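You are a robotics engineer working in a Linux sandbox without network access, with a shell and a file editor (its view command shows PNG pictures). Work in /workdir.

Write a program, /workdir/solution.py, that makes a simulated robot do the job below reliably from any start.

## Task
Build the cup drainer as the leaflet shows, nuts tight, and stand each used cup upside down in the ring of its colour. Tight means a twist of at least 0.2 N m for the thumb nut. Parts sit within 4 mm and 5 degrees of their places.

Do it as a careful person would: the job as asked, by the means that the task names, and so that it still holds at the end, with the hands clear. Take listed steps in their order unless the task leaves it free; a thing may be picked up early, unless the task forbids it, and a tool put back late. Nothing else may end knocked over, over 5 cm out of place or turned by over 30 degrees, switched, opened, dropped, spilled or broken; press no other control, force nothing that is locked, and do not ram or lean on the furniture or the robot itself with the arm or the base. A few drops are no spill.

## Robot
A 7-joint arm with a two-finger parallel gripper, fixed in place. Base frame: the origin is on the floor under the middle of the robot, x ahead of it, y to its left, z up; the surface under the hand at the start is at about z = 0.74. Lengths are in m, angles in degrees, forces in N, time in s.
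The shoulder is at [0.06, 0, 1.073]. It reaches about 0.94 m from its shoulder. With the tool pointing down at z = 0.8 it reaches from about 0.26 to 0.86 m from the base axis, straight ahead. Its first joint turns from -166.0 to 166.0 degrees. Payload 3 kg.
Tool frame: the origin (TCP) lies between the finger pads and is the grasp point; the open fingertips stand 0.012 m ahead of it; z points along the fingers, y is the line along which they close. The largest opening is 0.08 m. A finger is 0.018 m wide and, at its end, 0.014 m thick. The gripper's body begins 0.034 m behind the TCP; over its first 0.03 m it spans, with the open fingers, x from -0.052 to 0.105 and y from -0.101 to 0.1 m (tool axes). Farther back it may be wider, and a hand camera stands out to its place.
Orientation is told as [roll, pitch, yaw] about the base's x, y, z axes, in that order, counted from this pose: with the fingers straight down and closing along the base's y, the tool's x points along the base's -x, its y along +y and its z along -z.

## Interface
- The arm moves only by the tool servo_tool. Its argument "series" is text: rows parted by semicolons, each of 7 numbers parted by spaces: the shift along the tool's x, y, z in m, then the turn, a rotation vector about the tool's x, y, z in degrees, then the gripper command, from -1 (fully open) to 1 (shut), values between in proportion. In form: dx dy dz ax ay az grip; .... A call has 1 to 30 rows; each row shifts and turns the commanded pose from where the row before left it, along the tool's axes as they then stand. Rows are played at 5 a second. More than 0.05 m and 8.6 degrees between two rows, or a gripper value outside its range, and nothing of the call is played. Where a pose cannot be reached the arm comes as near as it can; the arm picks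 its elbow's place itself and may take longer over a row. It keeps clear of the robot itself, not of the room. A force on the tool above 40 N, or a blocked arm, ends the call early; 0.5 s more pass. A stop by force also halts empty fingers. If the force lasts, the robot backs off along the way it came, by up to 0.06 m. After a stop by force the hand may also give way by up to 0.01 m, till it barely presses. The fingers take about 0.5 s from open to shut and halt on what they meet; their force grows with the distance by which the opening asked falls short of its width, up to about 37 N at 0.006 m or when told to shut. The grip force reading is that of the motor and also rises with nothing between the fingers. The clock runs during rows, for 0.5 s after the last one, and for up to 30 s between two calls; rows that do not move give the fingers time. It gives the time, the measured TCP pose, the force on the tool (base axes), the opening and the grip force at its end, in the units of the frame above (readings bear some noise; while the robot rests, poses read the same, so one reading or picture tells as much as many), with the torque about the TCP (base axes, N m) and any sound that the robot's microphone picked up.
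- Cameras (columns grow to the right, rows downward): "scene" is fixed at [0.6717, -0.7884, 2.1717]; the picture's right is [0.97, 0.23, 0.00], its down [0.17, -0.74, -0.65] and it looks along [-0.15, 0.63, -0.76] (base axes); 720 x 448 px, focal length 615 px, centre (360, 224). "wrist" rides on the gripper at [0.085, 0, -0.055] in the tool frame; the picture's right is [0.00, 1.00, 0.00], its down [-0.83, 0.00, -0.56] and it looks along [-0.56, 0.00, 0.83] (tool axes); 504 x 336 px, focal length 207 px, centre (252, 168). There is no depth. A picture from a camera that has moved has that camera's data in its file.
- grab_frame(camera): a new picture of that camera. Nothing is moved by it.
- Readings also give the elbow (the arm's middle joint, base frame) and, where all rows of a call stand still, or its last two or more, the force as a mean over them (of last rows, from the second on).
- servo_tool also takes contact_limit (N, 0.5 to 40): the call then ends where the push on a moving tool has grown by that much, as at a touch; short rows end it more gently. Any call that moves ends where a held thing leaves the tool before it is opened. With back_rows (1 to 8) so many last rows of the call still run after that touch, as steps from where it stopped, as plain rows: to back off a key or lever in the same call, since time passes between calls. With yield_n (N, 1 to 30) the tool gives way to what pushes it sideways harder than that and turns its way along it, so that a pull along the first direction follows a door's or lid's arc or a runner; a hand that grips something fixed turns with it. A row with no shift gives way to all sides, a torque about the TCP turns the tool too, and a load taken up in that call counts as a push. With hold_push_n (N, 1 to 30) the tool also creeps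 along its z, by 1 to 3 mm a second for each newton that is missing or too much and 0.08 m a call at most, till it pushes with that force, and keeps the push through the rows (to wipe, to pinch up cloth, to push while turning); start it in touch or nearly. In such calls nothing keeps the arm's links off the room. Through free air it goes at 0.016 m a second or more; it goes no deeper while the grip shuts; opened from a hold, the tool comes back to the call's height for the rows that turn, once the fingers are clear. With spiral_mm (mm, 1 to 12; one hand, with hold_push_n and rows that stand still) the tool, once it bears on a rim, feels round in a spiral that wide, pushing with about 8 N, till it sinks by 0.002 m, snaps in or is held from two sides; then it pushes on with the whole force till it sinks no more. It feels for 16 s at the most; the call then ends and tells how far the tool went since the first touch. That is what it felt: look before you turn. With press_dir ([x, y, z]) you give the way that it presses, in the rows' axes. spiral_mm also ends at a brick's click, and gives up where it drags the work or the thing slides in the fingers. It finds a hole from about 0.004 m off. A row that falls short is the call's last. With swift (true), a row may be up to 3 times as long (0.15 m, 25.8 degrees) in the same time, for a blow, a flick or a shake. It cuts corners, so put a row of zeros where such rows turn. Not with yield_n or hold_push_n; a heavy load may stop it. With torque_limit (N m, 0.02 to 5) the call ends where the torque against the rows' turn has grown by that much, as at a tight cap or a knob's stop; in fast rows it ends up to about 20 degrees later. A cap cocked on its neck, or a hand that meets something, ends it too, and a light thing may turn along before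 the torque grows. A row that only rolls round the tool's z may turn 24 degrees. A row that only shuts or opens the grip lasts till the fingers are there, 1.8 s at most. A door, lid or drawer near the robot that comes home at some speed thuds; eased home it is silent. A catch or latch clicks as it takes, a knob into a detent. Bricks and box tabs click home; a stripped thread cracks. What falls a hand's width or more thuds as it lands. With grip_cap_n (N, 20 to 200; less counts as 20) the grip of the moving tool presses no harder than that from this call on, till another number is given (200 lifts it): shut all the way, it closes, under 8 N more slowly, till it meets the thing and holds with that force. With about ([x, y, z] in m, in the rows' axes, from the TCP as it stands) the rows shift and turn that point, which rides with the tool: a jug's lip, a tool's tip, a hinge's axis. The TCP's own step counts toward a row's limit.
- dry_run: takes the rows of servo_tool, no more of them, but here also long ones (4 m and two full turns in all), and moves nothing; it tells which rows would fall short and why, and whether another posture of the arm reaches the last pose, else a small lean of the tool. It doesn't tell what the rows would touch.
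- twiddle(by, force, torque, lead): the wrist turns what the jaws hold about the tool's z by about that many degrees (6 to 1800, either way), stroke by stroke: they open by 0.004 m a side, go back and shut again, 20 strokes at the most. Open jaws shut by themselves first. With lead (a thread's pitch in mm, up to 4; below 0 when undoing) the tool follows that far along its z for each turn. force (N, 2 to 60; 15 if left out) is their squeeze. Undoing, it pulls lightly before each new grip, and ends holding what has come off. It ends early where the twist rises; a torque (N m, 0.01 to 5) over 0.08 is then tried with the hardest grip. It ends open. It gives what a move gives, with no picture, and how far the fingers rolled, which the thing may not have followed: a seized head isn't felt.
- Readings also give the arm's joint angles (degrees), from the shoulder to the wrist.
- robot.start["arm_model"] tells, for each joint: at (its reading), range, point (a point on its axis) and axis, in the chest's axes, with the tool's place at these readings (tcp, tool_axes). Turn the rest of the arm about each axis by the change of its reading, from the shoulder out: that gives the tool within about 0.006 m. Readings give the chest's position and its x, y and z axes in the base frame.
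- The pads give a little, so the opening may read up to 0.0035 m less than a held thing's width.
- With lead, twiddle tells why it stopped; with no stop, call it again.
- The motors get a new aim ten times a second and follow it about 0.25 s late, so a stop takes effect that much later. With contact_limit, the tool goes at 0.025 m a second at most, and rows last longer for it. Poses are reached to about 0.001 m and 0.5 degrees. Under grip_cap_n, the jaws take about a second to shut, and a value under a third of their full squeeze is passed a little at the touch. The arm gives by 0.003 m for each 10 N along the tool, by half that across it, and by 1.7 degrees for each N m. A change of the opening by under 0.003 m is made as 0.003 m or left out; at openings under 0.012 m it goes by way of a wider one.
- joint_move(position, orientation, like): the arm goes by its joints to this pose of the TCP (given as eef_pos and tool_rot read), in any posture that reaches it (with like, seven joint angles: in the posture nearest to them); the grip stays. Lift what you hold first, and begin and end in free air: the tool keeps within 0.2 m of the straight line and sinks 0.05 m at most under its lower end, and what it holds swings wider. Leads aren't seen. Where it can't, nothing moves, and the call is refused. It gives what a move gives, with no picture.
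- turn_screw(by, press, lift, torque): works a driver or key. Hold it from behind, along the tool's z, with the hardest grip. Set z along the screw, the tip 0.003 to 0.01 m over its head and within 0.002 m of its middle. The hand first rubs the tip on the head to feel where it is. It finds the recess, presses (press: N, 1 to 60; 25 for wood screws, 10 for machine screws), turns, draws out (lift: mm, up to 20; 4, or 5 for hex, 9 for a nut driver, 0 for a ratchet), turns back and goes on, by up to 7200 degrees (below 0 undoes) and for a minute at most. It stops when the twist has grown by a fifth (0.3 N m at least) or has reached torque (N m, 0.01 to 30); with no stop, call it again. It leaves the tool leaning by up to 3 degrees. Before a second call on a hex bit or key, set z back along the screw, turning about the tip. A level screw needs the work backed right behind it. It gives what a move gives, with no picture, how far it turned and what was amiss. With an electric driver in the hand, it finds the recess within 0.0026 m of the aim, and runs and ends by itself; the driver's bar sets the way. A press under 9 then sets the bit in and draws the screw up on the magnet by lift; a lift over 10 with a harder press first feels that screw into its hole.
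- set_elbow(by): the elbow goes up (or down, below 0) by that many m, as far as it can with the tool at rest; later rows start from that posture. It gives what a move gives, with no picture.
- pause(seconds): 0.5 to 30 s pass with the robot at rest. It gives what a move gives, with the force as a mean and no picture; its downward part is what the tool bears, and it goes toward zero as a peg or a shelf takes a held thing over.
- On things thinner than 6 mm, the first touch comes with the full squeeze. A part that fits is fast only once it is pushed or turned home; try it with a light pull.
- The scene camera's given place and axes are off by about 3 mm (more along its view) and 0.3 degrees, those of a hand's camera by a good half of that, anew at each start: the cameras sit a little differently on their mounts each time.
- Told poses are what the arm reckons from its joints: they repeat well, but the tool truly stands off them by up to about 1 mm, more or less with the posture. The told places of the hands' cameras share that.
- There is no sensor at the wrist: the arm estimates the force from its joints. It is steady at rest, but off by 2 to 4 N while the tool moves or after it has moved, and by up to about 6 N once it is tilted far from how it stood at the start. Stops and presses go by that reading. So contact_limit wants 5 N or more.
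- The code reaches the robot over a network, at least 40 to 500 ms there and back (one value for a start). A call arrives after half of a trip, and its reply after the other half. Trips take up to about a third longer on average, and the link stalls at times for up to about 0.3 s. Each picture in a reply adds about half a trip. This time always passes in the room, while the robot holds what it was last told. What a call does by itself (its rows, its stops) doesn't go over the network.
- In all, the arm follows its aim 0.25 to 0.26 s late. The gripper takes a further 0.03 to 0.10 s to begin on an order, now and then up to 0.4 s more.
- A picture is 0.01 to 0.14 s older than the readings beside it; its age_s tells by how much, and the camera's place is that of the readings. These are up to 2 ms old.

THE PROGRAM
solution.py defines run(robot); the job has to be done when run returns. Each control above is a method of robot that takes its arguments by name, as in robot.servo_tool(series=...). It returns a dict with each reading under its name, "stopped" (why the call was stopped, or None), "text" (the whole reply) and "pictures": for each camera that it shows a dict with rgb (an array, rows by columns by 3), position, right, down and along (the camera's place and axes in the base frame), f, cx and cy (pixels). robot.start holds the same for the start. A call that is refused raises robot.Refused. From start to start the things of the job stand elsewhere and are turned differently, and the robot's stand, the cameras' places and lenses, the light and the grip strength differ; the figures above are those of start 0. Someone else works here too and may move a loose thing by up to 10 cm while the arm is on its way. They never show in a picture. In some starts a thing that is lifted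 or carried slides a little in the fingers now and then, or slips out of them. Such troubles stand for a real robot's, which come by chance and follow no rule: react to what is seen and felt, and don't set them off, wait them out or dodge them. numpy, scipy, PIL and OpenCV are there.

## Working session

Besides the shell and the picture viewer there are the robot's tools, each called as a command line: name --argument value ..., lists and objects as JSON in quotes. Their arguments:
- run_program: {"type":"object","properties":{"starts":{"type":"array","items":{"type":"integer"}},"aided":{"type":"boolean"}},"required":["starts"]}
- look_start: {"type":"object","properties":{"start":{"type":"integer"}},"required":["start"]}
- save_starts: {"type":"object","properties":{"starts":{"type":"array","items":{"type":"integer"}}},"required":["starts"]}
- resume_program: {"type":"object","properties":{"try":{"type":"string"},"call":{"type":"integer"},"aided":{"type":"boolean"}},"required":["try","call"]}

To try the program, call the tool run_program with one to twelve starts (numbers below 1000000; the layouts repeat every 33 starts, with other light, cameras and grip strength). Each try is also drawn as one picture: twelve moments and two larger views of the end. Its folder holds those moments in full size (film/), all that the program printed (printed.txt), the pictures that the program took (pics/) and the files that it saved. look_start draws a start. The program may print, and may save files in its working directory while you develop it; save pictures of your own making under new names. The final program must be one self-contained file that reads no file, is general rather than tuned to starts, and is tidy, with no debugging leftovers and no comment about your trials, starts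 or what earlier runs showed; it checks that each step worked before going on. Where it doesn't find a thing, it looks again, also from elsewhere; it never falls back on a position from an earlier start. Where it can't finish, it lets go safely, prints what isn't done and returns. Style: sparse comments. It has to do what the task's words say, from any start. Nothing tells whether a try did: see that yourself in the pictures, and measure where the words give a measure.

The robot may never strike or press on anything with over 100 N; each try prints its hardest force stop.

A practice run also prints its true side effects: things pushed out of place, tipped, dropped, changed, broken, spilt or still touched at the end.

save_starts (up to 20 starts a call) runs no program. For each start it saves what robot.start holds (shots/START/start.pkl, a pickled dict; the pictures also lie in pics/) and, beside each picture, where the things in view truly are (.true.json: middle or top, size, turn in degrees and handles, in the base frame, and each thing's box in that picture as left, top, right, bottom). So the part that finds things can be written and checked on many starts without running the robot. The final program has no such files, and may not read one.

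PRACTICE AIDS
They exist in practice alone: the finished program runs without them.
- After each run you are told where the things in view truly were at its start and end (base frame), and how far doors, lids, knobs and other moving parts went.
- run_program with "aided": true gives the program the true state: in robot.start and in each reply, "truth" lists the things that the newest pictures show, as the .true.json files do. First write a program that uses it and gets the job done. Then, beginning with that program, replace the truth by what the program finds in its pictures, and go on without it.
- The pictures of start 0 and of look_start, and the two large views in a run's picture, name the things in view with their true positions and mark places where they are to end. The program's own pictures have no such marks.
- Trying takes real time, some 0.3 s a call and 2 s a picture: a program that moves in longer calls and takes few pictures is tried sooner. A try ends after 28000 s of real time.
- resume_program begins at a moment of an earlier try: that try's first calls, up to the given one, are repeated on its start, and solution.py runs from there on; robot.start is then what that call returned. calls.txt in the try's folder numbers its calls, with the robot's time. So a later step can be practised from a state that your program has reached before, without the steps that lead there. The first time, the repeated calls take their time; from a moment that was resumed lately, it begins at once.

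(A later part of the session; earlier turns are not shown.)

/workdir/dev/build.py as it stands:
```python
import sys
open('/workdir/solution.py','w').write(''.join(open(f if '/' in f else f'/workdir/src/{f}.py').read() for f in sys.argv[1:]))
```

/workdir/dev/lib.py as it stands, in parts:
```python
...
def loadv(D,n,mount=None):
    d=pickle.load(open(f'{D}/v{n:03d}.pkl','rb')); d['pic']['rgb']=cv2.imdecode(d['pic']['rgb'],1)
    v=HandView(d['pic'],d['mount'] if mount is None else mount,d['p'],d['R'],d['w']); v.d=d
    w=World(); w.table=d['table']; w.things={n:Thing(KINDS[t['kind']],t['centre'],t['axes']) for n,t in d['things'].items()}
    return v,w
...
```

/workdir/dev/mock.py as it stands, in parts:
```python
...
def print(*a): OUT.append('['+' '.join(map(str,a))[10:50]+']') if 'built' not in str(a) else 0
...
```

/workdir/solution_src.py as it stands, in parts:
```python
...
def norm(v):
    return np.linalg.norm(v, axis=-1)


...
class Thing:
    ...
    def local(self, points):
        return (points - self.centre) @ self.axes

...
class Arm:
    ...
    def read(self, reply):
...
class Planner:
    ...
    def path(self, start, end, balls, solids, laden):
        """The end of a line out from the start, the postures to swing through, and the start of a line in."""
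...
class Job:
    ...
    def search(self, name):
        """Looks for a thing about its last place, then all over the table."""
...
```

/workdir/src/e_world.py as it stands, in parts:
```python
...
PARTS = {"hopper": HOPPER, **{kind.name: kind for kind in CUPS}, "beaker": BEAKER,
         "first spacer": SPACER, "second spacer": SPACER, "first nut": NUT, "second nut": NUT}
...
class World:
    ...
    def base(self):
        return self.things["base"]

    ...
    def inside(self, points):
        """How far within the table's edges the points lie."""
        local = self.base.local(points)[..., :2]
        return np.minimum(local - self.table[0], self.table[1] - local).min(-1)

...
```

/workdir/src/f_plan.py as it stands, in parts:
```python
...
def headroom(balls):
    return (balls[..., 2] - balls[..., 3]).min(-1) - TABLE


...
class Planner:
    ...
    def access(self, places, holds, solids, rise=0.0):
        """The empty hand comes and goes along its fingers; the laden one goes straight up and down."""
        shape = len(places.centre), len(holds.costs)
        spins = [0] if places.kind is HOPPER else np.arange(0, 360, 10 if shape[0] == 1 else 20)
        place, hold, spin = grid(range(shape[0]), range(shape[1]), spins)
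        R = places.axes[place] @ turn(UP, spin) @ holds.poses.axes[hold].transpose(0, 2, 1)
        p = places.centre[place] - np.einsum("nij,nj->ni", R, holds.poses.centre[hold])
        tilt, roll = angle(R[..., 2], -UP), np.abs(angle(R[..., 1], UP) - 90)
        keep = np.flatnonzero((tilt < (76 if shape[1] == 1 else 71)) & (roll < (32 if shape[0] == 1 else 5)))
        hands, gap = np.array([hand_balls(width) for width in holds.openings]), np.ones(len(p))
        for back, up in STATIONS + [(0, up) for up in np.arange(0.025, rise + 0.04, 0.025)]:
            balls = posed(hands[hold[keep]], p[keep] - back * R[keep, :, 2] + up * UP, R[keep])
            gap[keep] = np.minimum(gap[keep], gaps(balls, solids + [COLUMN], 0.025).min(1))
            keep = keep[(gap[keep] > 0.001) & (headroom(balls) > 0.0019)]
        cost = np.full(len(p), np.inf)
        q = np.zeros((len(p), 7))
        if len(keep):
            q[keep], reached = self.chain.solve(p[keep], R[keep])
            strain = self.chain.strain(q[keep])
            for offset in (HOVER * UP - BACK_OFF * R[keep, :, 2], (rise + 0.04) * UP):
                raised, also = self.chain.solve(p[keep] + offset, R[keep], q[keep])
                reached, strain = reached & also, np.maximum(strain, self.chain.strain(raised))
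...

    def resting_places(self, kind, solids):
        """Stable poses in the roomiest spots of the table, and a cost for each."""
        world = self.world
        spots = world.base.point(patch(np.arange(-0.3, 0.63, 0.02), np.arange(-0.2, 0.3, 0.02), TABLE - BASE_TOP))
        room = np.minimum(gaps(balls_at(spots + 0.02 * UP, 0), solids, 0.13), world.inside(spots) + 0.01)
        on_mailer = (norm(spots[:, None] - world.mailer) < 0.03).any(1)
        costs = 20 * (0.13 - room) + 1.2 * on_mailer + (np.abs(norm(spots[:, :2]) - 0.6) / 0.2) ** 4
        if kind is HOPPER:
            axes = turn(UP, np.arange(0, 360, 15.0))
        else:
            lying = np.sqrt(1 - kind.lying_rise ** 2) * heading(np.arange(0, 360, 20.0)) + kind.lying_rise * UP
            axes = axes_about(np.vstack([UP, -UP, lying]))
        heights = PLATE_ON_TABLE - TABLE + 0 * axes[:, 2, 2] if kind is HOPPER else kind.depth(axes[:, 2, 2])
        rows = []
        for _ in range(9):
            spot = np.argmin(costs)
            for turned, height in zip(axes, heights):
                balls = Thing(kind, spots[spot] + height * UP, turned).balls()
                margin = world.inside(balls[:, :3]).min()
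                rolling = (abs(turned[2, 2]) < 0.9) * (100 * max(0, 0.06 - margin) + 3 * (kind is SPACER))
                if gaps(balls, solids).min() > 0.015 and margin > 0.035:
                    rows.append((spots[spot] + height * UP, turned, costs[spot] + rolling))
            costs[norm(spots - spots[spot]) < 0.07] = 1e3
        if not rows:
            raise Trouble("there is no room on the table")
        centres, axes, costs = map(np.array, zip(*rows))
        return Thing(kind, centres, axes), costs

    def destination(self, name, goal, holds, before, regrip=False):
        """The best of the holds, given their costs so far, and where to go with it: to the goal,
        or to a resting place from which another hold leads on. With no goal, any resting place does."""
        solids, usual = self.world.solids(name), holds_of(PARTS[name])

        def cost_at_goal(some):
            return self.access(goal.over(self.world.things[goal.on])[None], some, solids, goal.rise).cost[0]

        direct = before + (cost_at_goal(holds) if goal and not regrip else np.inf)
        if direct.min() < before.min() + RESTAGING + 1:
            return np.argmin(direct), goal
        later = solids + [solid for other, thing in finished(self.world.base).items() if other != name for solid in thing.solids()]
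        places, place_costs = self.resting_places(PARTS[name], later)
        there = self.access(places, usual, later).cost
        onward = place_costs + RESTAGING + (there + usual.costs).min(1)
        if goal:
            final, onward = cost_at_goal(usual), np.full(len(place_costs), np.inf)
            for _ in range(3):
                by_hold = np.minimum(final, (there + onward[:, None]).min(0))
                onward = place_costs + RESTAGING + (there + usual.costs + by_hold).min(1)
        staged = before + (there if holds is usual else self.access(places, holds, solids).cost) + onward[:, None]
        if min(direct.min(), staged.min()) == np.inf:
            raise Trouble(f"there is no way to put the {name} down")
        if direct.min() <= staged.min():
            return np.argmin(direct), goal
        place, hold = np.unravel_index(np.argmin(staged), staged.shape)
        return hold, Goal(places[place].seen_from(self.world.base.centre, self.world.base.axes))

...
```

```bash
cd /workdir; cat src/d_find.py; cat dev/log.py; cat dev/mk.sh
```

```text
# ---------------------------------------------------------------- finding flat things by their colour patterns

def border(half_x, half_y, z):
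    return np.vstack([patch(np.linspace(-half_x, half_x, 11), [-half_y, half_y], z),
                      patch([-half_x, half_x], np.linspace(-half_y, half_y, 7)[1:-1], z)])


def on_leaflet(xs, heights):
    x, s = grid(xs, heights)
    return x[:, None] * X + s[:, None] * LEAFLET_SLOPE


# Rows of colour, weight and the local points at which the colour is looked for.
PATTERNS = {
    BASE: [("wood", 0.5, border(0.158, 0.043, 0)), ("wood", -0.7, border(0.175, 0.06, -0.01)),
           ("wood", 0.5, patch([-0.12, -0.08, -0.045, 0.045, 0.08, 0.12], [-0.012, 0.012], 0)),
           ("white", 0.5, circle(0.006 * UP, 0.028, 12)), ("wood", -0.3, circle(0.006 * UP, 0.028, 12))],
    HOPPER: [*((colour, 0.4, circle([x, 0, 0.007], 0.039, 16)) for colour, x in RING_X.items()),
             ("grey", 0.3, patch([-0.154, -0.13, 0.13, 0.154], [-0.018, 0.018], 0)),
             ("grey", 0.3, np.vstack([circle([x, 0, 0], 0.024, 6) for x in RING_X.values()]))],
    PEG_BOARD: [("wood", 1.0, border(0.09, 0.02, 0.01)), ("wood", -1.0, border(0.102, 0.032, 0.005))],
    LEAFLET: [("white", 0.5, on_leaflet(np.linspace(-0.2, 0.2, 15), [0.007])),
              ("white", -0.5, patch(np.linspace(-0.2, 0.2, 15), [-0.007], 0)),
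              ("white", 0.5, on_leaflet([-0.204, 0.204], np.linspace(0.01, 0.1, 4))),
              ("white", -0.5, on_leaflet([-0.218, 0.218], np.linspace(0.01, 0.1, 4))),
              ("table", -1.0, on_leaflet(np.linspace(-0.2, 0.2, 5), [0.03, 0.1, 0.2]))],
}


def flat(kind, poses):
    """Level things from rows of x, y, z and yaw."""
    return Thing(kind, poses[..., :3], turn(UP, poses[..., 3]))


def pattern_match(things, view):
    """The pattern's points, each one's share, and what each adds to the fit."""
    rows = PATTERNS[things.kind]
    total = sum(max(weight, 0) for _, weight, _ in rows)
    points = [local @ np.swapaxes(things.axes, -1, -2) + things.centre[..., None, :] for _, _, local in rows]
    weights = np.concatenate([np.full(len(local), weight / len(local) / total) for _, weight, local in rows])
    colours = np.concatenate([view.colour(row[0], at) for row, at in zip(rows, points)], -1)
    return np.concatenate(points, -2), np.maximum(weights, 0), weights * colours


def best_flat(kind, views, points, yaws):
    """The pose about the given points that fits the kind's pattern best."""
    if not len(points):
        return None
    index, yaw = grid(np.arange(len(points)), yaws)
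    poses = np.column_stack([points[index], yaw])
    offsets = [0, -1, 1, -2, 2]
    steps = np.stack(grid(offsets, offsets, [0], offsets), 1) * [0.006, 0.006, 0, 2.5]
    for scale in (1, 0.6, 0.35, 0.2, 0):
        scores = sum(pattern_match(flat(kind, poses), view)[2].sum(-1) for view in views)
        best = poses[np.argmax(scores)]
        poses = best + scale * steps
    return flat(kind, best)


def showing(colour, views, z, share):
    """Points at a height, within the arm's range, whose surroundings show the colour."""
    cells = np.arange(-1.15, 1.15, 0.012)
    points = patch(cells, cells, z)
    seen = [cv2.blur(view.colour(colour, points).reshape(len(cells), -1), (5, 5)).ravel() for view in views]
    return points[(np.sort(seen, 0)[-2:].mean(0) > share) & (np.abs(norm(points[:, :2]) - 0.66) < 0.48)]


# ---------------------------------------------------------------- finding round things by their outlines

def outline(things, eye, n):
    """Points and tangents on the foot's arc, the top's arc and the two sides, and each point's share."""
    kind, axis, centre = things.kind, things.axis[..., None, :], things.centre[..., None, :]
    along = dot(eye - centre, axis)
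    aside = eye - centre - along[..., None] * axis
    front = unit(aside)
    across = np.cross(axis, front)
    taper = (kind.top - kind.foot) / kind.height
    graze = np.arccos(np.clip((kind.radius(0) + taper * along) / (norm(aside) + 1e-9), -1, 1))
    t = (np.arange(n) + 0.5) / n * 2 - 1
    points, tangents, shares = [], [], []
    for end, radius in ((-1, kind.foot), (1, kind.top + kind.lip)):
        facing = end * along > kind.height / 2
        span = np.where(facing, np.pi - graze, graze)
        a = (np.pi * facing + span * t)[..., None]
        radial = np.cos(a) * front + np.sin(a) * across
        points.append(centre + end * (kind.height / 2 - kind.bevel) * axis + (radius - kind.bevel) * radial)
        tangents.append(np.cos(a) * across - np.sin(a) * front)
        shares.append(2 * span * radius + 0 * t)
    for side in (-1, 1):
        radial = np.cos(graze)[..., None] * front + side * np.sin(graze)[..., None] * across
        z = 0.45 * kind.height * t[:, None]
        points.append(centre + z * axis + (kind.radius(z) - kind.bevel) * radial)
        tangents.append(unit(axis + taper * radial) + 0 * z)
        shares.append(kind.height * np.sin(graze) * norm(aside) / norm(eye - centre) + 0 * t)
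    points, tangents, shares = np.concatenate(points, -2), np.concatenate(tangents, -2), np.concatenate(shares, -1)
    normals = unit(np.cross(tangents, points - eye))
    outward = np.sign(dot(normals, points - centre))[..., None]
    return points + kind.bevel * outward * normals, outward * tangents, shares / shares.sum(-1, keepdims=True)


def outline_match(things, view, slack=0.0):
    """The outline's points, each one's share, and what each adds by the colour just inside and not outside."""
    kind = things.kind
    points, tangents, shares = outline(things, view.at, 6)
    rays = points - view.at
    step = np.maximum(1.8 * norm(rays) / view.f, slack)[..., None]
    outward = unit(np.cross(tangents, rays))
    inside = view.colour(kind.colour, points - (step + 2 * kind.lip) * outward)
    if kind.lip:
        inside[..., 6:12] = np.maximum(inside[..., 6:12], 0.8 * view.colour("white", (points - step * outward)[..., 6:12, :]))
    return points, shares, shares * (inside - view.colour(kind.colour, points + step * outward))


def match(things, view, slack=0.0):
    return pattern_match(things, view) if things.kind in PATTERNS else outline_match(things, view, slack)


def evidence(thing, views, solids, slack=0.0):
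    """How well the views bear the pose out, from 0 to 1, and how many views' worth of the thing they show."""
    fit = shown = 0.0
    for view in views:
        points, shares, fits = match(thing, view, slack)
        visible = view.sample(view.open, view.pixels(points)) * ~hidden(points, view.at, solids)
        fit, shown = fit + max(0, dot(fits, visible)), shown + dot(shares, visible)
    return fit / (shown + 0.05), shown


def trial_axes(kind):
    rises = [kind.lying_rise] + [0.7] * (kind is SPACER) + [-0.45] * (kind in CUPS)
    turns = np.arange(0, 360, 20.0)
    axes = [UP[None], -UP[None]] + [np.sqrt(1 - rise ** 2) * heading(turns) + rise * UP for rise in rises]
    axes = np.vstack(axes)
    if kind.foot == kind.top:
        axes = axes[axes @ [0.01, 0.001, 1] > 0]
    return axes_about(axes)


def blob(kind, view, points):
    """How much a patch of the kind's colour and size stands out at the points."""
    pixels, per_metre = view.pixels(points)[:, None], (view.f / norm(points - view.at))[:, None, None]
    inner, outer = (view.sample(view.maps[kind.colour], pixels + per_metre * circle(0 * UP, radius, n)[:, :2]).mean(1)
                    for radius, n in ((0.5 * min(kind.foot, kind.height), 4), (1.2 * np.hypot(kind.top, kind.height / 2), 8)))
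    return inner * (1 - 0.9 * outer)


def round_candidates(kind, views, points, count=4):
    """Well separated poses about the given centres whose outlines fit the colour best."""
    cover = sum(blob(kind, view, points) for view in views)
    order = np.argsort(-cover)[:800]
    points = points[order[cover[order] > 0.4]]
    axes = trial_axes(kind)
    which, turned = grid(np.arange(len(points)), np.arange(len(axes)))
    things = Thing(kind, points[which], axes[turned])
    things = things[things.centre[:, 2] - kind.depth(things.axis[:, 2]) > TABLE - 0.006]
    if not len(things.centre):
        return []
    scores = sum(np.maximum(0, outline_match(things, view, 0.3 * kind.foot)[2].sum(-1)) for view in views)
    scores *= np.where(things.tilt < 1, 1.2, 1.0)
    found = []
    while len(found) < count and scores.max() > 0.3:
        found.append(things[np.argmax(scores)])
        scores[(norm(things.centre - found[-1].centre) < 0.025) & (angle(things.axis, found[-1].axis) < 40)] = 0
    return found


# ---------------------------------------------------------------- fitting poses to colours and edges

SCATTER = np.vstack([np.zeros(6), np.random.default_rng(0).normal(size=(400, 6))])


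def freedom_of(shift, twist):
    return np.concatenate([np.broadcast_to(shift, 3), np.radians(np.broadcast_to(twist, 3))])


def changed(thing, change, frame):
    """The thing shifted along and turned about the frame's axes."""
    return Thing(thing.kind, thing.centre + change[..., :3] @ frame.T,
                 Rotation.from_rotvec(change[..., 3:] @ frame.T).as_matrix() @ thing.axes)


def align(thing, views, shift, twist, frame=np.eye(3)):
    """Searches about a pose for the one whose colours fit best."""
    for scale in (1, 0.7, 0.45, 0.3, 0.2):
        things = changed(thing, scale * SCATTER * freedom_of(shift, twist), frame)
        scores = np.mean([match(things, view, 0.4 * scale * np.max(shift))[2].sum(-1) for view in views], 0)
        thing = things[np.argmax(scores - 0.01 * scale * norm(SCATTER))]
    return thing


def wall_edge(x, radius, height, side, eye, n=30):
    """The outline of a ring's outer (side 1) or inner (-1) wall: its foot where it faces the eye, else its top."""
    points = circle(x * X, radius, n)
    outward = side * unit(points - x * X)
    return points + height * UP * (dot(outward, eye - points) < 0)[:, None], np.cross(outward, UP)


def straight_edge(a, b, n):
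    a, b = np.array(a), np.array(b)
    return a + np.linspace(0.06, 0.94, n)[:, None] * (b - a), np.tile(unit(b - a), (n, 1))


def edges(thing, eye):
    """Rows of the colour inside an edge (if it is known), its points and its tangents."""
    kind = thing.kind
    if kind is BASE:
        corners = patch([-0.165, 0.165], [-0.05, 0.05], 0)[[0, 1, 3, 2, 0]]
        local = [(None, *straight_edge(a, b, n)) for a, b, n in zip(corners, corners[1:], (10, 26, 10, 26))]
        local += [("white", *wall_edge(0, radius, 0.006, side, thing.local(eye))) for radius, side in ((0.0305, 1), (0.02525, -1))]
        for x in (-ROD_X, ROD_X):
            rod = Thing(Kind("rod", "", 0.05, 0.004, 0.004), np.array([x, 0, ROD_TOP - BASE_TOP - 0.026]), np.eye(3))
            local.append((None, *(a[16:] for a in outline(rod, thing.local(eye), 8)[:2])))
    elif kind is HOPPER:
        local = [(colour, *wall_edge(x, radius, 0.008, side, thing.local(eye)))
                 for colour, x in RING_X.items() for radius, side in ((0.04085, 1), (0.0373, -1))]
        for s in (-1, 1):
            local += [(None, *wall_edge(s * ROD_X, 0.00485, 0, -1, eye, 12)),
                      (None, *straight_edge([-0.124, s * 0.042, 0], [0.124, s * 0.042, 0], 16)),
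                      (None, *straight_edge([s * 0.16, -0.025, 0], [s * 0.16, 0.025, 0], 10)),
                      *((None, *straight_edge([s * 0.126, y, 0], [s * 0.16, y, 0], 6)) for y in (-0.025, 0.025))]
    else:
        points, tangents, shares = outline(thing, eye, 16)
        colours = [kind.colour, "white" if kind.lip else kind.colour, kind.colour, kind.colour]
        return [(colour, points[i:i + 16], tangents[i:i + 16])
                for colour, i in zip(colours, range(0, 64, 16)) if shares[i] > 0.004]
    return [(colour, thing.point(points), tangents @ thing.axes.T) for colour, points, tangents in local]


def trace_edge(view, colour, points, tangents, reach):
    """The pixels of the strongest edges across the expected ones, with their normals and weights."""
    pixels = view.pixels(points)
    normals = unit(view.pixels(points + 1e-4 * tangents) - pixels)[:, ::-1] * [1, -1]
    offsets = np.arange(-reach - 0.5, reach + 0.6, 0.25)
    probes = pixels[:, None] + offsets[:, None] * normals[:, None]
    profile = cv2.remap(view.rgb, probes.astype(np.float32), None, cv2.INTER_CUBIC)
    strength = norm(profile[:, 4:] - profile[:, :-4])
    probes, offsets = probes[:, 2:-2], offsets[2:-2]
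    merit = 1 - 0.3 * (offsets / reach) ** 2 + 0 * strength
    if colour:
        inner, outer = (view.sample(view.maps[colour], probes + d * normals[:, None]) for d in (-1.7, 1.7))
        merit = merit * (0.15 + np.clip(inner - outer, 0, 0.6))
    rows, best = np.arange(len(points)), np.argmax(strength * merit, 1)
    near = np.abs(np.arange(len(offsets)) - best[:, None]) <= 3
    peak = near * np.maximum(strength - 0.75 * strength[rows, best, None], 0) + 1e-9 * near
    found = pixels + (peak @ offsets / peak.sum(1))[:, None] * normals
    weights = ramp(strength[rows, best], 4, 12) * ramp(merit[rows, best], 0.1, 0.4)
    return found, normals, weights * (view.sample(view.open, found) > 0.99) * (np.abs(offsets[best]) < reach)


def trace(thing, view, solids, reach):
    """The thing's edge points, the pixels found for them with normals and weights, and which are in sight."""
    parts = [(points, *trace_edge(view, colour, points, tangents, reach)) for colour, points, tangents in edges(thing, view.at)]
    points, found, normals, weights = map(np.concatenate, zip(*parts))
    visible = (view.sample(view.open, view.pixels(points)) > 0.99) & ~hidden(points, view.at, solids)
    return points, found, normals, weights * visible, visible


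def agreement(thing, views, solids):
    """The share of the thing's visible edges that the views show where the pose has them."""
    hits = count = 0.0
    for view in views:
        points, found, normals, weights, visible = trace(thing, view, solids, 4)
        slack = 0.7 + 0.0006 * view.f / norm(points - view.at)
        hits += dot(np.sqrt(weights), np.exp(-(dot(view.pixels(points) - found, normals) / slack) ** 2 / 2))
        count += visible.sum()
    return hits / (count + 3)


def refine(thing, views, solids, shift, twist, frame=np.eye(3), reaches=(5, 2.5, 1.5, 1.5), mounts=()):
    """Fits a pose to the edges. shift and twist are its freedom along and about the frame's axes;
    the given camera mounts are corrected too, and a round thing's outline may seem swollen by blur."""
    freedom, mount_freedom = freedom_of(shift, twist), freedom_of(0.002, 0.23)
    swell = 0 if thing.kind in PATTERNS else 0.8

    def moved(x):
        for i, mount in enumerate(mounts, 1):
            mount[:] = x[6 * i:6 * i + 6] * mount_freedom
        return changed(thing, x[:6] * freedom, frame)

    def misfit(x):
        now = moved(x)
        errors = np.concatenate([weights * (dot(view.pixels(now.point(local)) - found, normals) + swell * x[-1]) / 0.5
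                                 for view, local, found, normals, weights in traces])
        return np.concatenate([0.5 * np.sign(errors) * np.sqrt(np.log1p(errors ** 2)), x])

    x = np.concatenate([np.zeros(6), *(mount / mount_freedom for mount in mounts), [0]])
    for reach in reaches:
        now, traces = moved(x), []
        for view in views:
            points, found, normals, weights, _ = trace(now, view, solids, reach)
            traces.append((view, now.local(points), found, normals, weights))
        x = least_squares(misfit, x, max_nfev=12, xtol=1e-3, ftol=1e-3).x
    return moved(x)


# ================= development logging =================
import pickle, time, traceback, zlib
np.set_printoptions(precision=4,suppress=True,linewidth=200)
_LOG=[]; _T0=time.process_time(); _N=[0]; _CALLS=[0]; _TR=[[]]
def L(*a): _LOG.append(' '.join(str(x) for x in a))
def _terr(c,T=None):
    T=_TR[0] if T is None else T
    k=c.kind; Ls=[t for t in T if k.name in t['name']]
    if not Ls: return '-'
    mid=c.centre-c.axis*(0.017 if k is HOPPER else k.collar/2)
    t=min(Ls,key=lambda t:norm(mid-t['centre'])); e=(mid-t['centre'])*1000
    return '('+' '.join(f'{v:.1f}' for v in e)+')'+(f" {c.tilt:.0f}/{t['tilt']}" if c.tilt>1 or t['tilt'] else '')+(f" y{(bearing(c.axes[:,0])-t['yaw']+180)%360-180:.1f}" if k is HOPPER else '')
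def _d(t): return {'kind':t.kind.name,'centre':t.centre,'axes':t.axes}
class _Robot:
    def __init__(s,r): s.r=r; s.start=r.start; s.Refused=r.Refused; s.t=0
    def __getattr__(s,n):
        def f(**k):
            try: d=getattr(s.r,n)(**k)
            except s.r.Refused as e: L('  REFUSED',n,str(e)[:150]); raise
            _CALLS[0]+=1; s.t=d.get('time_s',s.t)
            if n=='grab_frame': _TR[0]=d.get('truth') or []; s.pic=d['pictures'][k['camera']]
            if d.get('stopped') and 'changed by as much' not in d['stopped']: L('  STOP',n,d['stopped'][:150])
            if n=='twiddle': L('  twiddle',d['fingers rolled'],d['strokes'],d['eef_pos'],d['tool_rot'],d['ft_torque'])
            if 'spiral_mm' in k: L('  spiral',d['time_s'],d['eef_pos'])
            if n!='grab_frame':
                for l in d['text'].split('\n'):
                    if l and not l.startswith(('time_s','eef_pos','tool_rot','contact_force','ft_torque','grip_width','gripper_force','joint angles','elbow','chest','mean force','fingers rolled','strokes','stopped','joints allow')): L('  TEXT',n,l[:200])
            return d
        return f
def _wrap(cls,name,pre=None,post=None):
    old=getattr(cls,name)
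    def new(s,*a,**k):
        if pre: pre(s,*a,**k)
        r=old(s,*a,**k)
        if post: post(s,r,*a,**k)
        return r
    setattr(cls,name,new)
def _look(s,v):
    import sys
    a=s.arm; _N[0]+=1; v.n=_N[0]; pic=dict(s.robot.pic); pic['rgb']=cv2.imencode('.png',np.asarray(pic['rgb']))[1]
    pickle.dump({'pic':pic,'p':a.p,'R':a.R,'q':a.q,'w':a.width,'truth':_TR[0],'things':{n:_d(t) for n,t in s.world.things.items()},'table':s.world.table,'held':s.held,'mount':s.mount.copy(),'by':sys._getframe(2).f_code.co_name,'call':_CALLS[0]},open(f'v{_N[0]:03d}.pkl','wb'))
_wrap(Job,'look',post=_look)
def _hd(s): return f'[c{_CALLS[0]} v{_N[0]} t{s.robot.t:.0f} cpu{time.process_time()-_T0:.0f}]'
def _ev(s,n,V): return '%.2f/%.1f'%s.world.evidence(n,V)+' a%.2f'%agreement(s.world.things[n],V,s.world.solids(n))
_wrap(Job,'find',post=lambda s,r,n,V,near=None,least=0: L(' find',n,r,_ev(s,n,V) if r else '',_terr(s.world.things[n],sum([getattr(v,'T',[]) for v in V],[])) if r else ''))
_wrap(Job,'look',post=lambda s,v: setattr(v,'T',_TR[0]))
_wrap(Job,'search',pre=lambda s,n: L(_hd(s),'SEARCH',n))
_wrap(Job,'fetch',pre=lambda s,n,g: L(_hd(s),'FETCH',n,'' if g else 'BLOCKER'))
_wrap(Job,'tighten',pre=lambda s,n,g: L(_hd(s),'tighten',n),post=lambda s,r,n,g: L(' tightened',s.world.things[n].centre,_terr(s.world.things[n])))
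def _pose(R): return f'yaw{bearing(-R[:,0]):.0f} tilt{angle(R[:,2],-UP)*np.sign(-R[2,0]):.0f} roll{angle(R[:,1],UP)-90:.0f}'
def _hs(h): return f'{(h.centre*1e3).round(1)} lean{np.degrees(np.arctan2(-h.axis[0],-h.axis[2])):.1f} side{np.degrees(h.axis[1]):.1f}'
_wrap(Job,'take',pre=lambda s,n,h,a,l: L(_hd(s),'take',_hs(h),_pose(a.R),f'cost{a.cost:.1f} q',a.q.round().astype(int)))
_wrap(Job,'watch',post=lambda s,r,n: L('  watch',f'v{_N[0]}',_ev(s,n,s.views[n][-1:]),_terr(s.world.things[n]),'ALONE' if len(s.views[n])==1 else ''))
_wrap(World,'fit_in_hand',pre=lambda s,n,v,R: setattr(s,'hv',v))
_wrap(Job,'watch_hold',post=lambda s,v,closely=0: L('  hold',f'v{_N[0]}',_ev(s,s.held,[s.world.hv]),_hs(s.hold),'w',s.arm.width,s.arm.squeeze,_terr(s.world.things[s.held])))
_wrap(Job,'put',pre=lambda s,g: L(_hd(s),'put',g.on,g.pose.centre.round(3),f'tilt{g.pose.tilt:.0f}'))
_wrap(World,'sighted',post=lambda s,r,n,v: L('  sighted',n,((r.centre-s.things[n].centre)*1e3).round(1),f'{bearing(r.axes[:,0])-bearing(s.things[n].axes[:,0]):.2f}'))
_wrap(Job,'lower',post=lambda s,r,p,g: L('  lower',r,((s.arm.p-p)*1e3).round(1),_pose(s.arm.R)))
_wrap(Arm,'jaws',post=lambda s,r,w,**k: L('  jaws',f'{w*1e3:.1f}',s.width,s.squeeze) if s.squeeze>1.5 and w>0.03 else 0)
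_wrap(Job,'set_down',pre=lambda s: L(_hd(s),'SET DOWN'))
_wrap(Job,'let_go',pre=lambda s,pl: setattr(s,'lg',s.held),post=lambda s,r,pl: L('  left',f'v{_N[0]}',_ev(s,s.lg,s.views[s.lg][-1:]),'off',((s.world.things[s.lg].centre-pl.centre)*1e3).round(1),_terr(s.world.things[s.lg])))
_wrap(Job,'look_round',post=lambda s,r,p,y: setattr(s,'lr',r))
_wrap(Job,'inspect',pre=lambda s: L(_hd(s),'inspect'),post=lambda s,r: L(' inspected',*[f'{n[:3]} {_ev(s,n,s.lr)}{_terr(s.world.things[n])};' for n in s.placed]))
_print=print
def print(*a): L('>>',*a); _SAID.append(' '.join(str(x) for x in a)[:70].replace('Retrying: ',''))
_SAID=[]
_run=run
def run(robot):
    r=_Robot(robot); P=robot.start['pictures']
    pickle.dump({'pic':dict(P['scene']),'truth':robot.start.get('truth')},open('scene.pkl','wb'))
    try: _run(r)
    except Exception: L(traceback.format_exc()); _print(traceback.format_exc()[-600:])
    L('end',r.t,'cpu',time.process_time()-_T0)
    open('log.txt','w').write('\n'.join(_LOG)+'\n'); _print(' | '.join(f'{x} x{_SAID.count(x)}' for x in dict.fromkeys(_SAID))[-400:])
cd /workdir; python dev/build.py a_head a2_things b_arm c_view d_find e_world f_plan g_job "$@"
```

```bash
cd /workdir; grep -h "STOP" runs/03[5-9]_start*/log.txt runs/04*_start*/log.txt | cut -c1-90 | sed 's/[0-9.]\+/N/g' | sort | uniq -c | sort -rn | head; grep -c "is not in the fingers" runs/03[5-9]_start*/log.txt runs/04*_start*/log.txt | grep -v ":0"; cat dev/mock.py | head -60
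```

```text
     44   STOP twiddle the twist at the wrist rose to the torque asked for
     39   STOP servo_tool stopped in row N: the torque grew by the amount asked; the commanded pos
     26   STOP servo_tool stopped in row N: it sank and bears again, or is held from two sides; th
      7   STOP joint_move the held thing left the tool; the commanded pose is now the measured one
      6   STOP servo_tool stopped in row N: the held thing left the tool; the commanded pose is no
      4   STOP servo_tool stopped in row N: the torque grew by the amount asked; the commanded po
      1   STOP twiddle the force on the tool passed its limit at N N (the readings are from after
runs/035_start3/log.txt:1
runs/035_start5/log.txt:2
runs/035_start8/log.txt:1
runs/041_start1/log.txt:1
runs/041_start19/log.txt:2
runs/041_start9/log.txt:1
runs/042_start21/log.txt:1
runs/042_start26/log.txt:4
exec(open('/workdir/dev/lib.py').read())
REAL=(World.refit,World.merit,World.evidence)
class R0:
    Refused=KeyError
    def __init__(s,P): s.start=P
def go(s,p,R):
    q,ok=s.chain.solve(p[None],R[None],s.q[None].astype(float)); 
    if not ok[0]: OUT.append('UNREACH')
    s.q=q[0]; s.p=s.aim=p; s.R=s.aim_R=R
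Arm.line=lambda s,p,R=None,**k: go(s,p,s.aim_R if R is None else R) or ('torque' if 'torque_limit' in k else None)
def sw(s,ps,Rs,q): s.q=q; s.p=s.aim=ps[-1]; s.R=s.aim_R=Rs[-1]
Arm.swing=sw; Arm.wait=lambda s,n=2: None; Arm.twiddle=lambda s,**k:'torque'
def jaws(s,w,**k): s.width=w if w else 0.028
Arm.jaws=jaws
Job.look=lambda s: (s.held and s.world.things.__setitem__(s.held,s.hold.carried_by(s.arm.p,s.arm.R)),None)[1]
Job.watch=lambda s,n: None; Job.watch_hold=lambda s,closely=0: s.look(); Job.check_grip=lambda s: None
World.sighted=lambda s,n,v: s.things[n]; World.refit=lambda s,n,V,t=None: t or s.things[n]; World.merit=lambda *a:1; World.evidence=lambda *a,**k:(1,1)
World.confirm=lambda s,n,V,e: s.things.__setitem__(n,e) or True; Job.grip_gently=lambda s,w: s.arm.jaws(0.05)
Job.search=lambda s,n: OUT.append('search')
_p=Job.put; _t=Job.take
def put(s,g):
    _p(s,g); OUT.append(f"{angle(s.arm.R[:,2],-UP):.0f}"+('' if g.rise else f"@{g.pose.centre[0]:.2f},{g.pose.centre[1]:.2f}"))
def take(s,n,h,a,l): OUT.append(f"|{n.split()[-1][:2] if 'cup' not in n else n[0].upper()}{angle(a.R[:,2],-UP):.0f}"+(f"c{a.cost:.0f}" if a.cost>4 else '')); _t(s,n,h,a,l)
Job.put=put; Job.take=take
_print=print
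def print(*a): OUT.append('['+' '.join(map(str,a))[10:50]+']') if 'built' not in str(a) else 0
def survey(job):
    DD=[d for d in glob.glob(f'/workdir/runs/015_start{job.s}') if job.s!=14]
    if DD:
        V,T,ms,mw=loadrun(DD[0]); w=job.world; M=(World.refit,World.merit,World.evidence); World.refit,World.merit,World.evidence=REAL
        w.find_base(V,(mw,ms)); w.find_surroundings(V)
        for n in PARTS:
            if not w.find(n,V): OUT.append('no '+n)
            elif PARTS[n] is NUT and w.things[n].tilt>30: w.things[n]=w.with_collar(n,V)
        World.refit,World.merit,World.evidence=M
        return
    P=job.robot.start; w=job.world; v=View(P['pictures']['scene'],np.zeros(6)); v.__class__=HandView
    w.find_base([v]); w.find_surroundings([v]); w.table=np.array([[-0.315,-0.235],[0.885,0.565]])
    T=json.load(open(f'/workdir/shots/{job.s}/pics/000_scene.true.json')); T=T if isinstance(T,list) else T['things']
    for n,k in PARTS.items():
        c=[t for t in T if k.name in t['name']]
        if not c: OUT.append('no '+n); continue
        t=c[-1 if 'second' in n else 0]; ax=turn(UP,t['yaw']) if k is HOPPER else np.eye(3)
        th=Thing(k,np.array(t['centre'])+UP*(0.017 if k is HOPPER else k.collar/2),ax)
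        if t.get('tilt'):
            o=[Thing(k,np.array(t['centre']),axes_about(turn(heading(a),float(t['tilt']))@UP)) for a in np.arange(0,360,10.)]
            th=max(o,key=lambda x:evidence(x,[v],[],0.002)[0])
        w.things[n]=th
Job.survey=survey
for s in map(int,sys.argv[1:] if __name__=="__main__" and "mock" in sys.argv[0] else []):
    OUT=[]; t0=time.time(); Job.s=s; run(R0(pickle.load(open(f'/workdir/shots/{s}/start.pkl','rb')))); _print(s,' '.join(OUT).replace(' |','|')[:520],round(time.time()-t0),flush=True)
```

```bash
cd /workdir; ls runs/042_start26 | head -20; ls runs | tail -8; cat dev/lib.py
```

```text
calls.txt
film
film.png
log.txt
pics
printed.txt
scene.pkl
solution.py
v001.pkl
v002.pkl
v003.pkl
v004.pkl
v005.pkl
v006.pkl
v007.pkl
v008.pkl
v009.pkl
v010.pkl
v011.pkl
v012.pkl
041_start19
041_start9
042_start20
042_start21
042_start23
042_start24
042_start26
042_start6
import pickle,time,sys,json,glob,os
MODS=[f for f in ('a_head','a2_things','b_arm','c_view','d_find','e_world','f_plan','g_job') if os.path.exists(f'/workdir/src/{f}.py')]
exec(compile(''.join(open(f'/workdir/src/{f}.py').read() for f in MODS),'/workdir/solution_src.py','exec'))
open('/workdir/solution_src.py','w').write(''.join(open(f'/workdir/src/{f}.py').read() for f in MODS))
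np.set_printoptions(precision=4,suppress=True,linewidth=200)
def loadrun(D):
    ms,mw=np.zeros(6),np.zeros(6); sc=pickle.load(open(D+'/scene.pkl','rb')); V=[View(sc['pic'],ms)]; T=list(sc['truth'])
    for f in sorted(glob.glob(D+'/v*.pkl')):
        d=pickle.load(open(f,'rb')); V.append(HandView(d['pic'],mw,d['p'],d['R'],0.08)); T+=d['truth']
    T=list({(t['name'],tuple(t['centre'])):t for t in T}.values())
    return V,T,ms,mw
RUNS=['/workdir/runs/014_start0']+[d for d in sorted(glob.glob('/workdir/runs/015_start*')) if '14' not in d[-2:]]
def terr(c,T):
    k=c.kind; L=[t for t in T if k.name in t['name']]
    if not L: return 'no truth'
    mid=c.centre-c.axis*(0.017 if k is HOPPER else k.collar/2)
    t=min(L,key=lambda t:norm(mid-t['centre'])); e=(mid-t['centre'])*1000
    return f"{e.round().astype(int)}".replace('  ',' ')+(f" {c.tilt:.0f}/{t['tilt']}" if abs(c.tilt-t['tilt'])>1 else '')+(f" y{(bearing(c.axes[:,0])-t['yaw']+180)%360-180:.1f}" if k is HOPPER else '')
KINDS={k.name:k for k in [BASE,HOPPER,LEAFLET,PEG_BOARD,BEAKER,SPACER,NUT]+CUPS}
def loadv(D,n,mount=None):
    d=pickle.load(open(f'{D}/v{n:03d}.pkl','rb')); d['pic']['rgb']=cv2.imdecode(d['pic']['rgb'],1)
    v=HandView(d['pic'],d['mount'] if mount is None else mount,d['p'],d['R'],d['w']); v.d=d
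    w=World(); w.table=d['table']; w.things={n:Thing(KINDS[t['kind']],t['centre'],t['axes']) for n,t in d['things'].items()}
    return v,w
def draw(v,things,sc=1.0):
    im=cv2.resize(np.ascontiguousarray(v.d['pic']['rgb'][...,::-1]),None,fx=sc,fy=sc,interpolation=cv2.INTER_CUBIC if sc>1 else cv2.INTER_AREA)
    for t in things:
        if t.kind in (LEAFLET,PEG_BOARD): continue
        for c,p,_ in edges(t,v.at):
            for u in (v.pixels(p)+0.5)*sc-0.5: cv2.circle(im,tuple(np.rint(u).astype(int).tolist()),0 if sc<1.5 else 1,(255,0,255),-1)
    return im
def sheet(ims,cols,out='/workdir/view/a.png'):
    ims=ims+[0*ims[0]]*(-len(ims)%cols); cv2.imwrite(out,np.vstack([np.hstack(ims[i:i+cols]) for i in range(0,len(ims),cols)]))
def layout(s):
    d=pickle.load(open('/workdir/dev/worlds.pkl','rb'))[s]; w=World(); w.table=d['table']; w.mailer=d['mailer']
    w.things={n:Thing(KINDS[t['kind']],t['centre'],t['axes']) for n,t in d['things'].items()}
    return w,Chain(pickle.load(open(f'/workdir/shots/{s}/start.pkl','rb')))
```

```bash
cd /workdir; cat > dev/t40.py <<'E'
exec(open('/workdir/dev/lib.py').read())
import re
for D in sorted(glob.glob('/workdir/runs/03[5-9]_start*')+glob.glob('/workdir/runs/04*_start*')):
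    if not os.path.exists(D+'/log.txt'): continue
    Ls=open(D+'/log.txt').read().split('\n')
    for i,l in enumerate(Ls):
        if 'left the tool' in l:
            nxt=[x for x in Ls[i:i+8] if 'SEARCH' in x]
            if not nxt: print(D[-12:],'nosearch'); continue
            m=re.search(r'c(\d+) v(\d+).*SEARCH (.*)',nxt[0]); n=int(m.group(2)); name=m.group(3)
            v,w=loadv(D,n); b=w.base
            a=b.local(w.things[name].centre)
            end=None
            for k in range(n+1,n+16):
                try: v2,w2=loadv(D,k)
                except: break
                if v2.d['by'] not in('tour',) : end=w2.things.get(name); break
            print(D[-12:],name,l.split()[1],'at',a.round(3),'->',None if end is None else (b.local(end.centre).round(3),round(float(end.tilt))))
E
python dev/t40.py
```

```text
s/035_start3 orange cup joint_move at [-0.18   0.11   0.167] -> (array([-0.18 ,  0.11 ,  0.167]), 16)
s/035_start3 orange cup Retrying: at [-0.18   0.11   0.167] -> (array([-0.18 ,  0.11 ,  0.167]), 16)
s/035_start5 first spacer servo_tool at [-0.065  0.078  0.047] -> (array([-0.065,  0.078,  0.047]), 0)
s/035_start5 first spacer servo_tool at [-0.062  0.078  0.046] -> (array([-0.062,  0.078,  0.046]), 0)
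s/035_start5 first spacer Retrying: at [-0.062  0.078  0.046] -> (array([-0.062,  0.078,  0.046]), 0)
s/035_start8 first nut joint_move at [-0.05   0.074  0.17 ] -> (array([-0.05 ,  0.074,  0.17 ]), 1)
s/035_start8 first nut Retrying: at [-0.05   0.074  0.17 ] -> (array([-0.05 ,  0.074,  0.17 ]), 1)
s/041_start1 first spacer servo_tool at [0.269 0.17  0.047] -> (array([0.269, 0.17 , 0.047]), 0)
/041_start19 first spacer servo_tool at [ 0.232 -0.09   0.047] -> (array([ 0.232, -0.09 ,  0.047]), 0)
/041_start19 first spacer Retrying: at [ 0.232 -0.09   0.047] -> (array([ 0.232, -0.09 ,  0.047]), 0)
/041_start19 second spacer joint_move at [ 0.224 -0.127  0.088] -> (array([ 0.224, -0.127,  0.088]), 0)
/041_start19 second spacer Retrying: at [ 0.224 -0.127  0.088] -> (array([ 0.224, -0.127,  0.088]), 0)
/042_start21 second nut joint_move at [ 0.22  -0.135  0.071] -> (array([ 0.22 , -0.135,  0.071]), 0)
/042_start21 second nut Retrying: at [ 0.22  -0.135  0.071] -> (array([ 0.22 , -0.135,  0.071]), 0)
/042_start26 second spacer servo_tool at [ 0.217 -0.138  0.046] -> (array([ 0.217, -0.138,  0.046]), 0)
/042_start26 second spacer joint_move at [ 0.195 -0.066  0.121] -> (array([ 0.195, -0.066,  0.121]), 0)
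/042_start26 second spacer Retrying: at [ 0.195 -0.066  0.121] -> (array([ 0.195, -0.066,  0.121]), 0)
/042_start26 orange cup joint_move at [ 0.209 -0.13   0.048] -> (array([ 0.209, -0.13 ,  0.048]), 97)
/042_start26 orange cup Retrying: at [ 0.209 -0.13   0.048] -> (array([ 0.209, -0.13 ,  0.048]), 97)
/042_start26 green cup joint_move at [ 0.135 -0.151  0.072] -> (array([ 0.135, -0.151,  0.072]), 175)
/042_start26 green cup Retrying: at [ 0.135 -0.151  0.072] -> (array([ 0.135, -0.151,  0.072]), 175)
/042_start26 teal cup servo_tool at [ 0.16  -0.14   0.027] -> (array([ 0.16 , -0.14 ,  0.027]), 180)
/042_start26 teal cup Retrying: at [ 0.16  -0.14   0.027] -> (array([ 0.16 , -0.14 ,  0.027]), 180)
```

View /workdir/runs/042_start26/film.png

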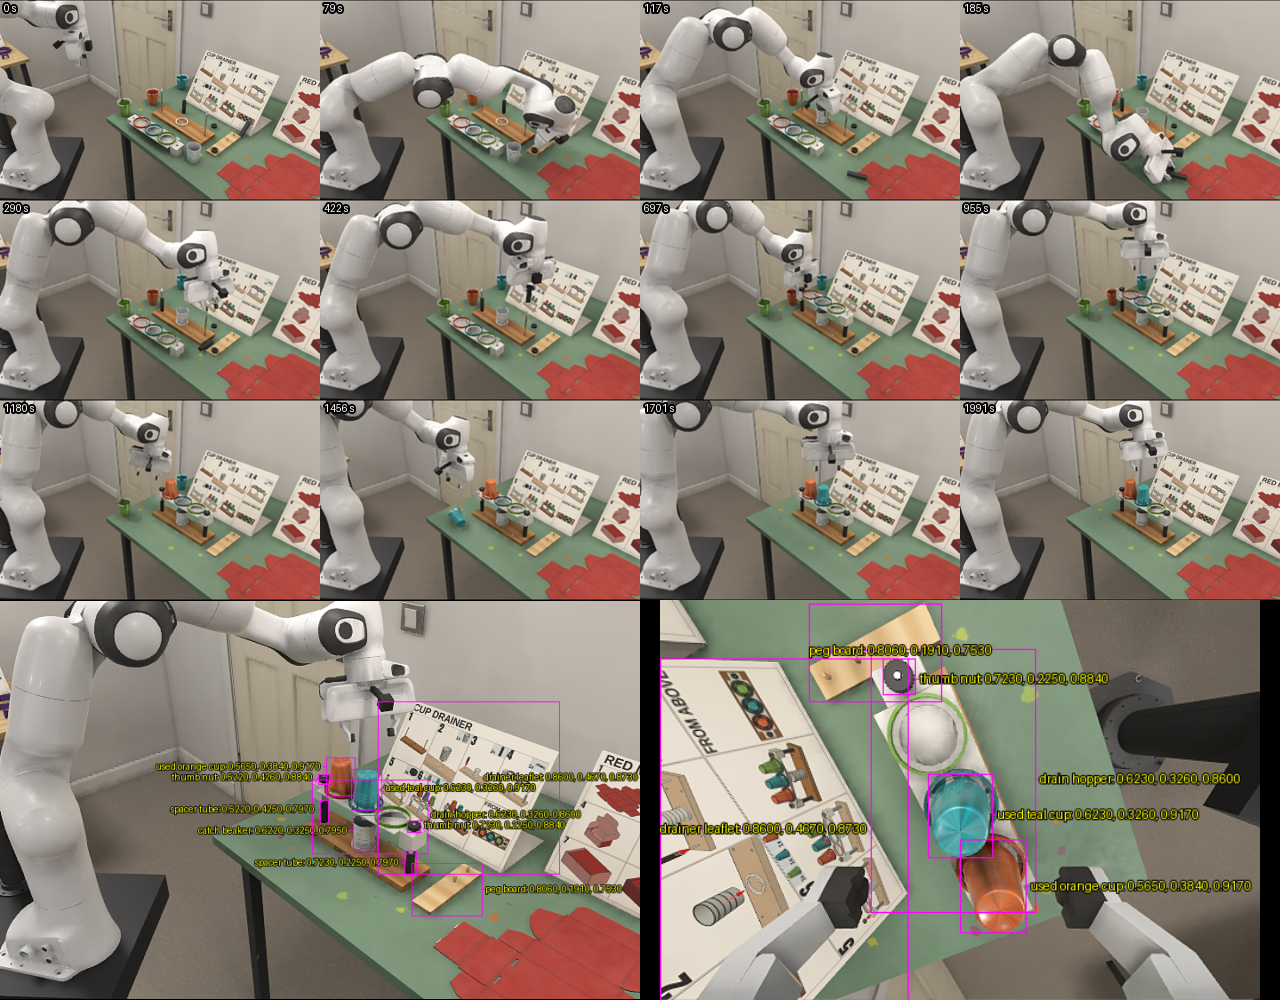

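```bash
cd /workdir; grep -n -B14 -A3 "left the tool" runs/042_start26/log.txt | sed -n '55,76p' | cut -c1-170; grep -n "joint_move" runs/042_start26/calls.txt | sed -n '60,64p' | cut -c1-220; head -3 runs/042_start26/calls.txt | cut -c1-200
```

```text
225-  hold v120 0.83/0.7 a0.81 [13.   0.  22.4] lean30.0 side-0.0 w 0.0599 14.9 (-1.2 -0.8 0.4) 80/80
226-  lower True [-0.5  0.8  0.1] yaw120 tilt-50 roll-0
227-  left v121 0.66/1.0 a0.81 off [ 0.6  0.8 -0. ] (-0.5 -0.4 0.2) 80/81
228-[c670 v121 t1216 cpu165] FETCH green cup 
229-[c670 v121 t1216 cpu167] take [19.2  0.  16.1] lean-130.0 side0.0 yaw-60 tilt-50 roll-0 cost2.7 q [ 18  33  10 130  69  48  25]
230-  watch v122 0.84/1.0 a0.76 (-0.5 0.1 -0.3) 82/81 
231-  watch v123 0.86/1.0 a0.77 (-0.4 -0.2 0.7) 81/81 
232-  jaws 44.8 0.0481 16.8
233-  hold v124 0.83/0.8 a0.47 [20.  -0.1 15.4] lean-129.6 side-0.0 w 0.0472 15.7 (-0.8 -1.0 0.1) 81/81
234-[c686 v124 t1236 cpu169] put base [ 0.16 -0.14  0.02] tilt180
235:  STOP joint_move the held thing left the tool; the commanded pose is now the measured one
236-  TEXT joint_move heard: thud
237:>> Retrying: the held thing left the tool; the commanded pose is now the measured one
238-[c694 v125 t1250 cpu169] SEARCH green cup
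239- find green cup False  
240- find green cup False  
--
257-[c815 v155 t1430 cpu200] put base [-0.16  -0.14   0.008] tilt80
258-  hold v156 0.91/0.7 a0.47 [16.4 -0.1 25.5] lean40.0 side0.0 w 0.0634 16.3 (-0.9 -0.3 0.2) 80/80
259-  lower True [-0.2  0.3  0.5] yaw120 tilt-40 roll-0
260-[c829 v157 t1446 cpu200] SEARCH teal cup
261- find teal cup True 0.89/3.0 a0.87 (-0.1 0.2 0.0) 81/81
324:324 484.7 s joint_move
325:325 486.7 s joint_move
337:337 499.6 s joint_move
349:349 514.3 s joint_move
352:352 517.5 s joint_move
1 2.0 s joint_move
2 3.8 s joint_move
3 4.6 s servo_tool
```

```bash
cd /workdir; sed -n '684,696p' runs/042_start26/calls.txt; python - <<'E'
exec(open('/workdir/dev/lib.py').read())
for n in (124,125):
    v,w=loadv('/workdir/runs/042_start26',n); print(v.d['p'],w.base.local(v.d['p']),v.d['q'])
E
```

```text
684 1235.2 s servo_tool
685 1236.1 s servo_tool
686 1236.2 s grab_frame
687 1239.6 s servo_tool
688 1241.9 s joint_move
689 1244.2 s joint_move
690 1246.3 s joint_move
691 1247.1 s servo_tool
692 1247.3 s grab_frame
693 1248.4 s servo_tool
694 1249.6 s servo_tool
695 1250.7 s servo_tool
696 1253.0 s joint_move
[0.4228 0.3197 0.7945] [-0.1367 -0.1451  0.0346] [ 18.7  27.2  10.5 132.1  67.3  48.1  29. ]
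[0.6119 0.1256 0.8566] [ 0.1342 -0.1487  0.0967] [  -4.1   38.1    6.1   99.1   33.9   79.2 -138.3]
```

```bash
cd /workdir; mkdir -p /tmp/src_ctx8 && cp src/* /tmp/src_ctx8/; python - <<'E'
import re
p='src/f_plan.py'; s=open(p).read()
s=s.replace('''(headroom(balls) > 0.0019)]''','''(headroom(balls) > (-0.002 if measured else 0.0019))]''')
s=s.replace('''        keep = np.flatnonzero((tilt < (76 if shape[1] == 1 else 71))''','''        keep = np.flatnonzero((tilt < (76 if measured else 71))''')
s=s.replace('''        shape = len(places.centre), len(holds.costs)
''','''        shape = len(places.centre), len(holds.costs)
        measured = shape[1] == 1
''')
s=s.replace('''    def resting_places(self, kind, solids):
        """Stable poses in the roomiest spots of the table, and a cost for each."""
        world = self.world
''','''    def resting_places(self, thing, solids):
        """Stable poses in roomy spots, near the thing and well within the table, and a cost for each."""
        world, kind = self.world, thing.kind
''')
s=s.replace('''(np.abs(norm(spots[:, :2]) - 0.6) / 0.2) ** 4
''','''(np.abs(norm(spots[:, :2]) - 0.6) / 0.2) ** 4
        costs += 4 * norm((spots - thing.centre)[:, :2]) + 8 * np.maximum(0, 0.2 - world.inside(spots))
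''')
s=s.replace("self.resting_places(PARTS[name], later)","self.resting_places(self.world.things[name], later)")
open(p,'w').write(s)
E
(python dev/mock.py 26 3 > /tmp/m1.txt 2>&1 &) ; python dev/mock.py 9 21 > /tmp/m2.txt 2>&1; sleep 20; cat /tmp/m1.txt /tmp/m2.txt
```

```text
26 |sp57 14@0.32,-0.14|be0 0|sp0 0|sp40 50@0.30,-0.14|sp0 0|nu0 0@0.22,-0.14|ho0 0|nu0 0|nu0 0|O30 50@0.02,-0.14|O10 10@0.18,-0.14|O50 50@0.16,-0.14|O0 0|G30 50@-0.22,-0.14|G50 50@-0.22,-0.14|G0 0|T40 40@-0.22,-0.12|T50 50@-0.22,-0.12|T0 0 138
9 |be0 0|sp0 0|sp0 0|ho0 0|nu0 0|nu10 10|T50c5 30@-0.20,0.14|T31 70@-0.10,-0.14|T0 0|G50 31@-0.14,-0.14|G50 50@-0.14,-0.14|G0 0|O30 50@-0.22,-0.14|O50 50@-0.22,-0.14|O0 0 75
21 |be0 0|sp0 0|sp20 20|ho0 0|nu0 0|nu0 0|O30 50@-0.22,-0.14|O50 50@-0.22,-0.14|O0 0|T30 50@-0.22,-0.14|T50 50@-0.22,-0.14|T0 0|G10 10@0.06,-0.14|G30 50@-0.22,-0.14|G50 50@-0.22,-0.14|G0 0 61
```

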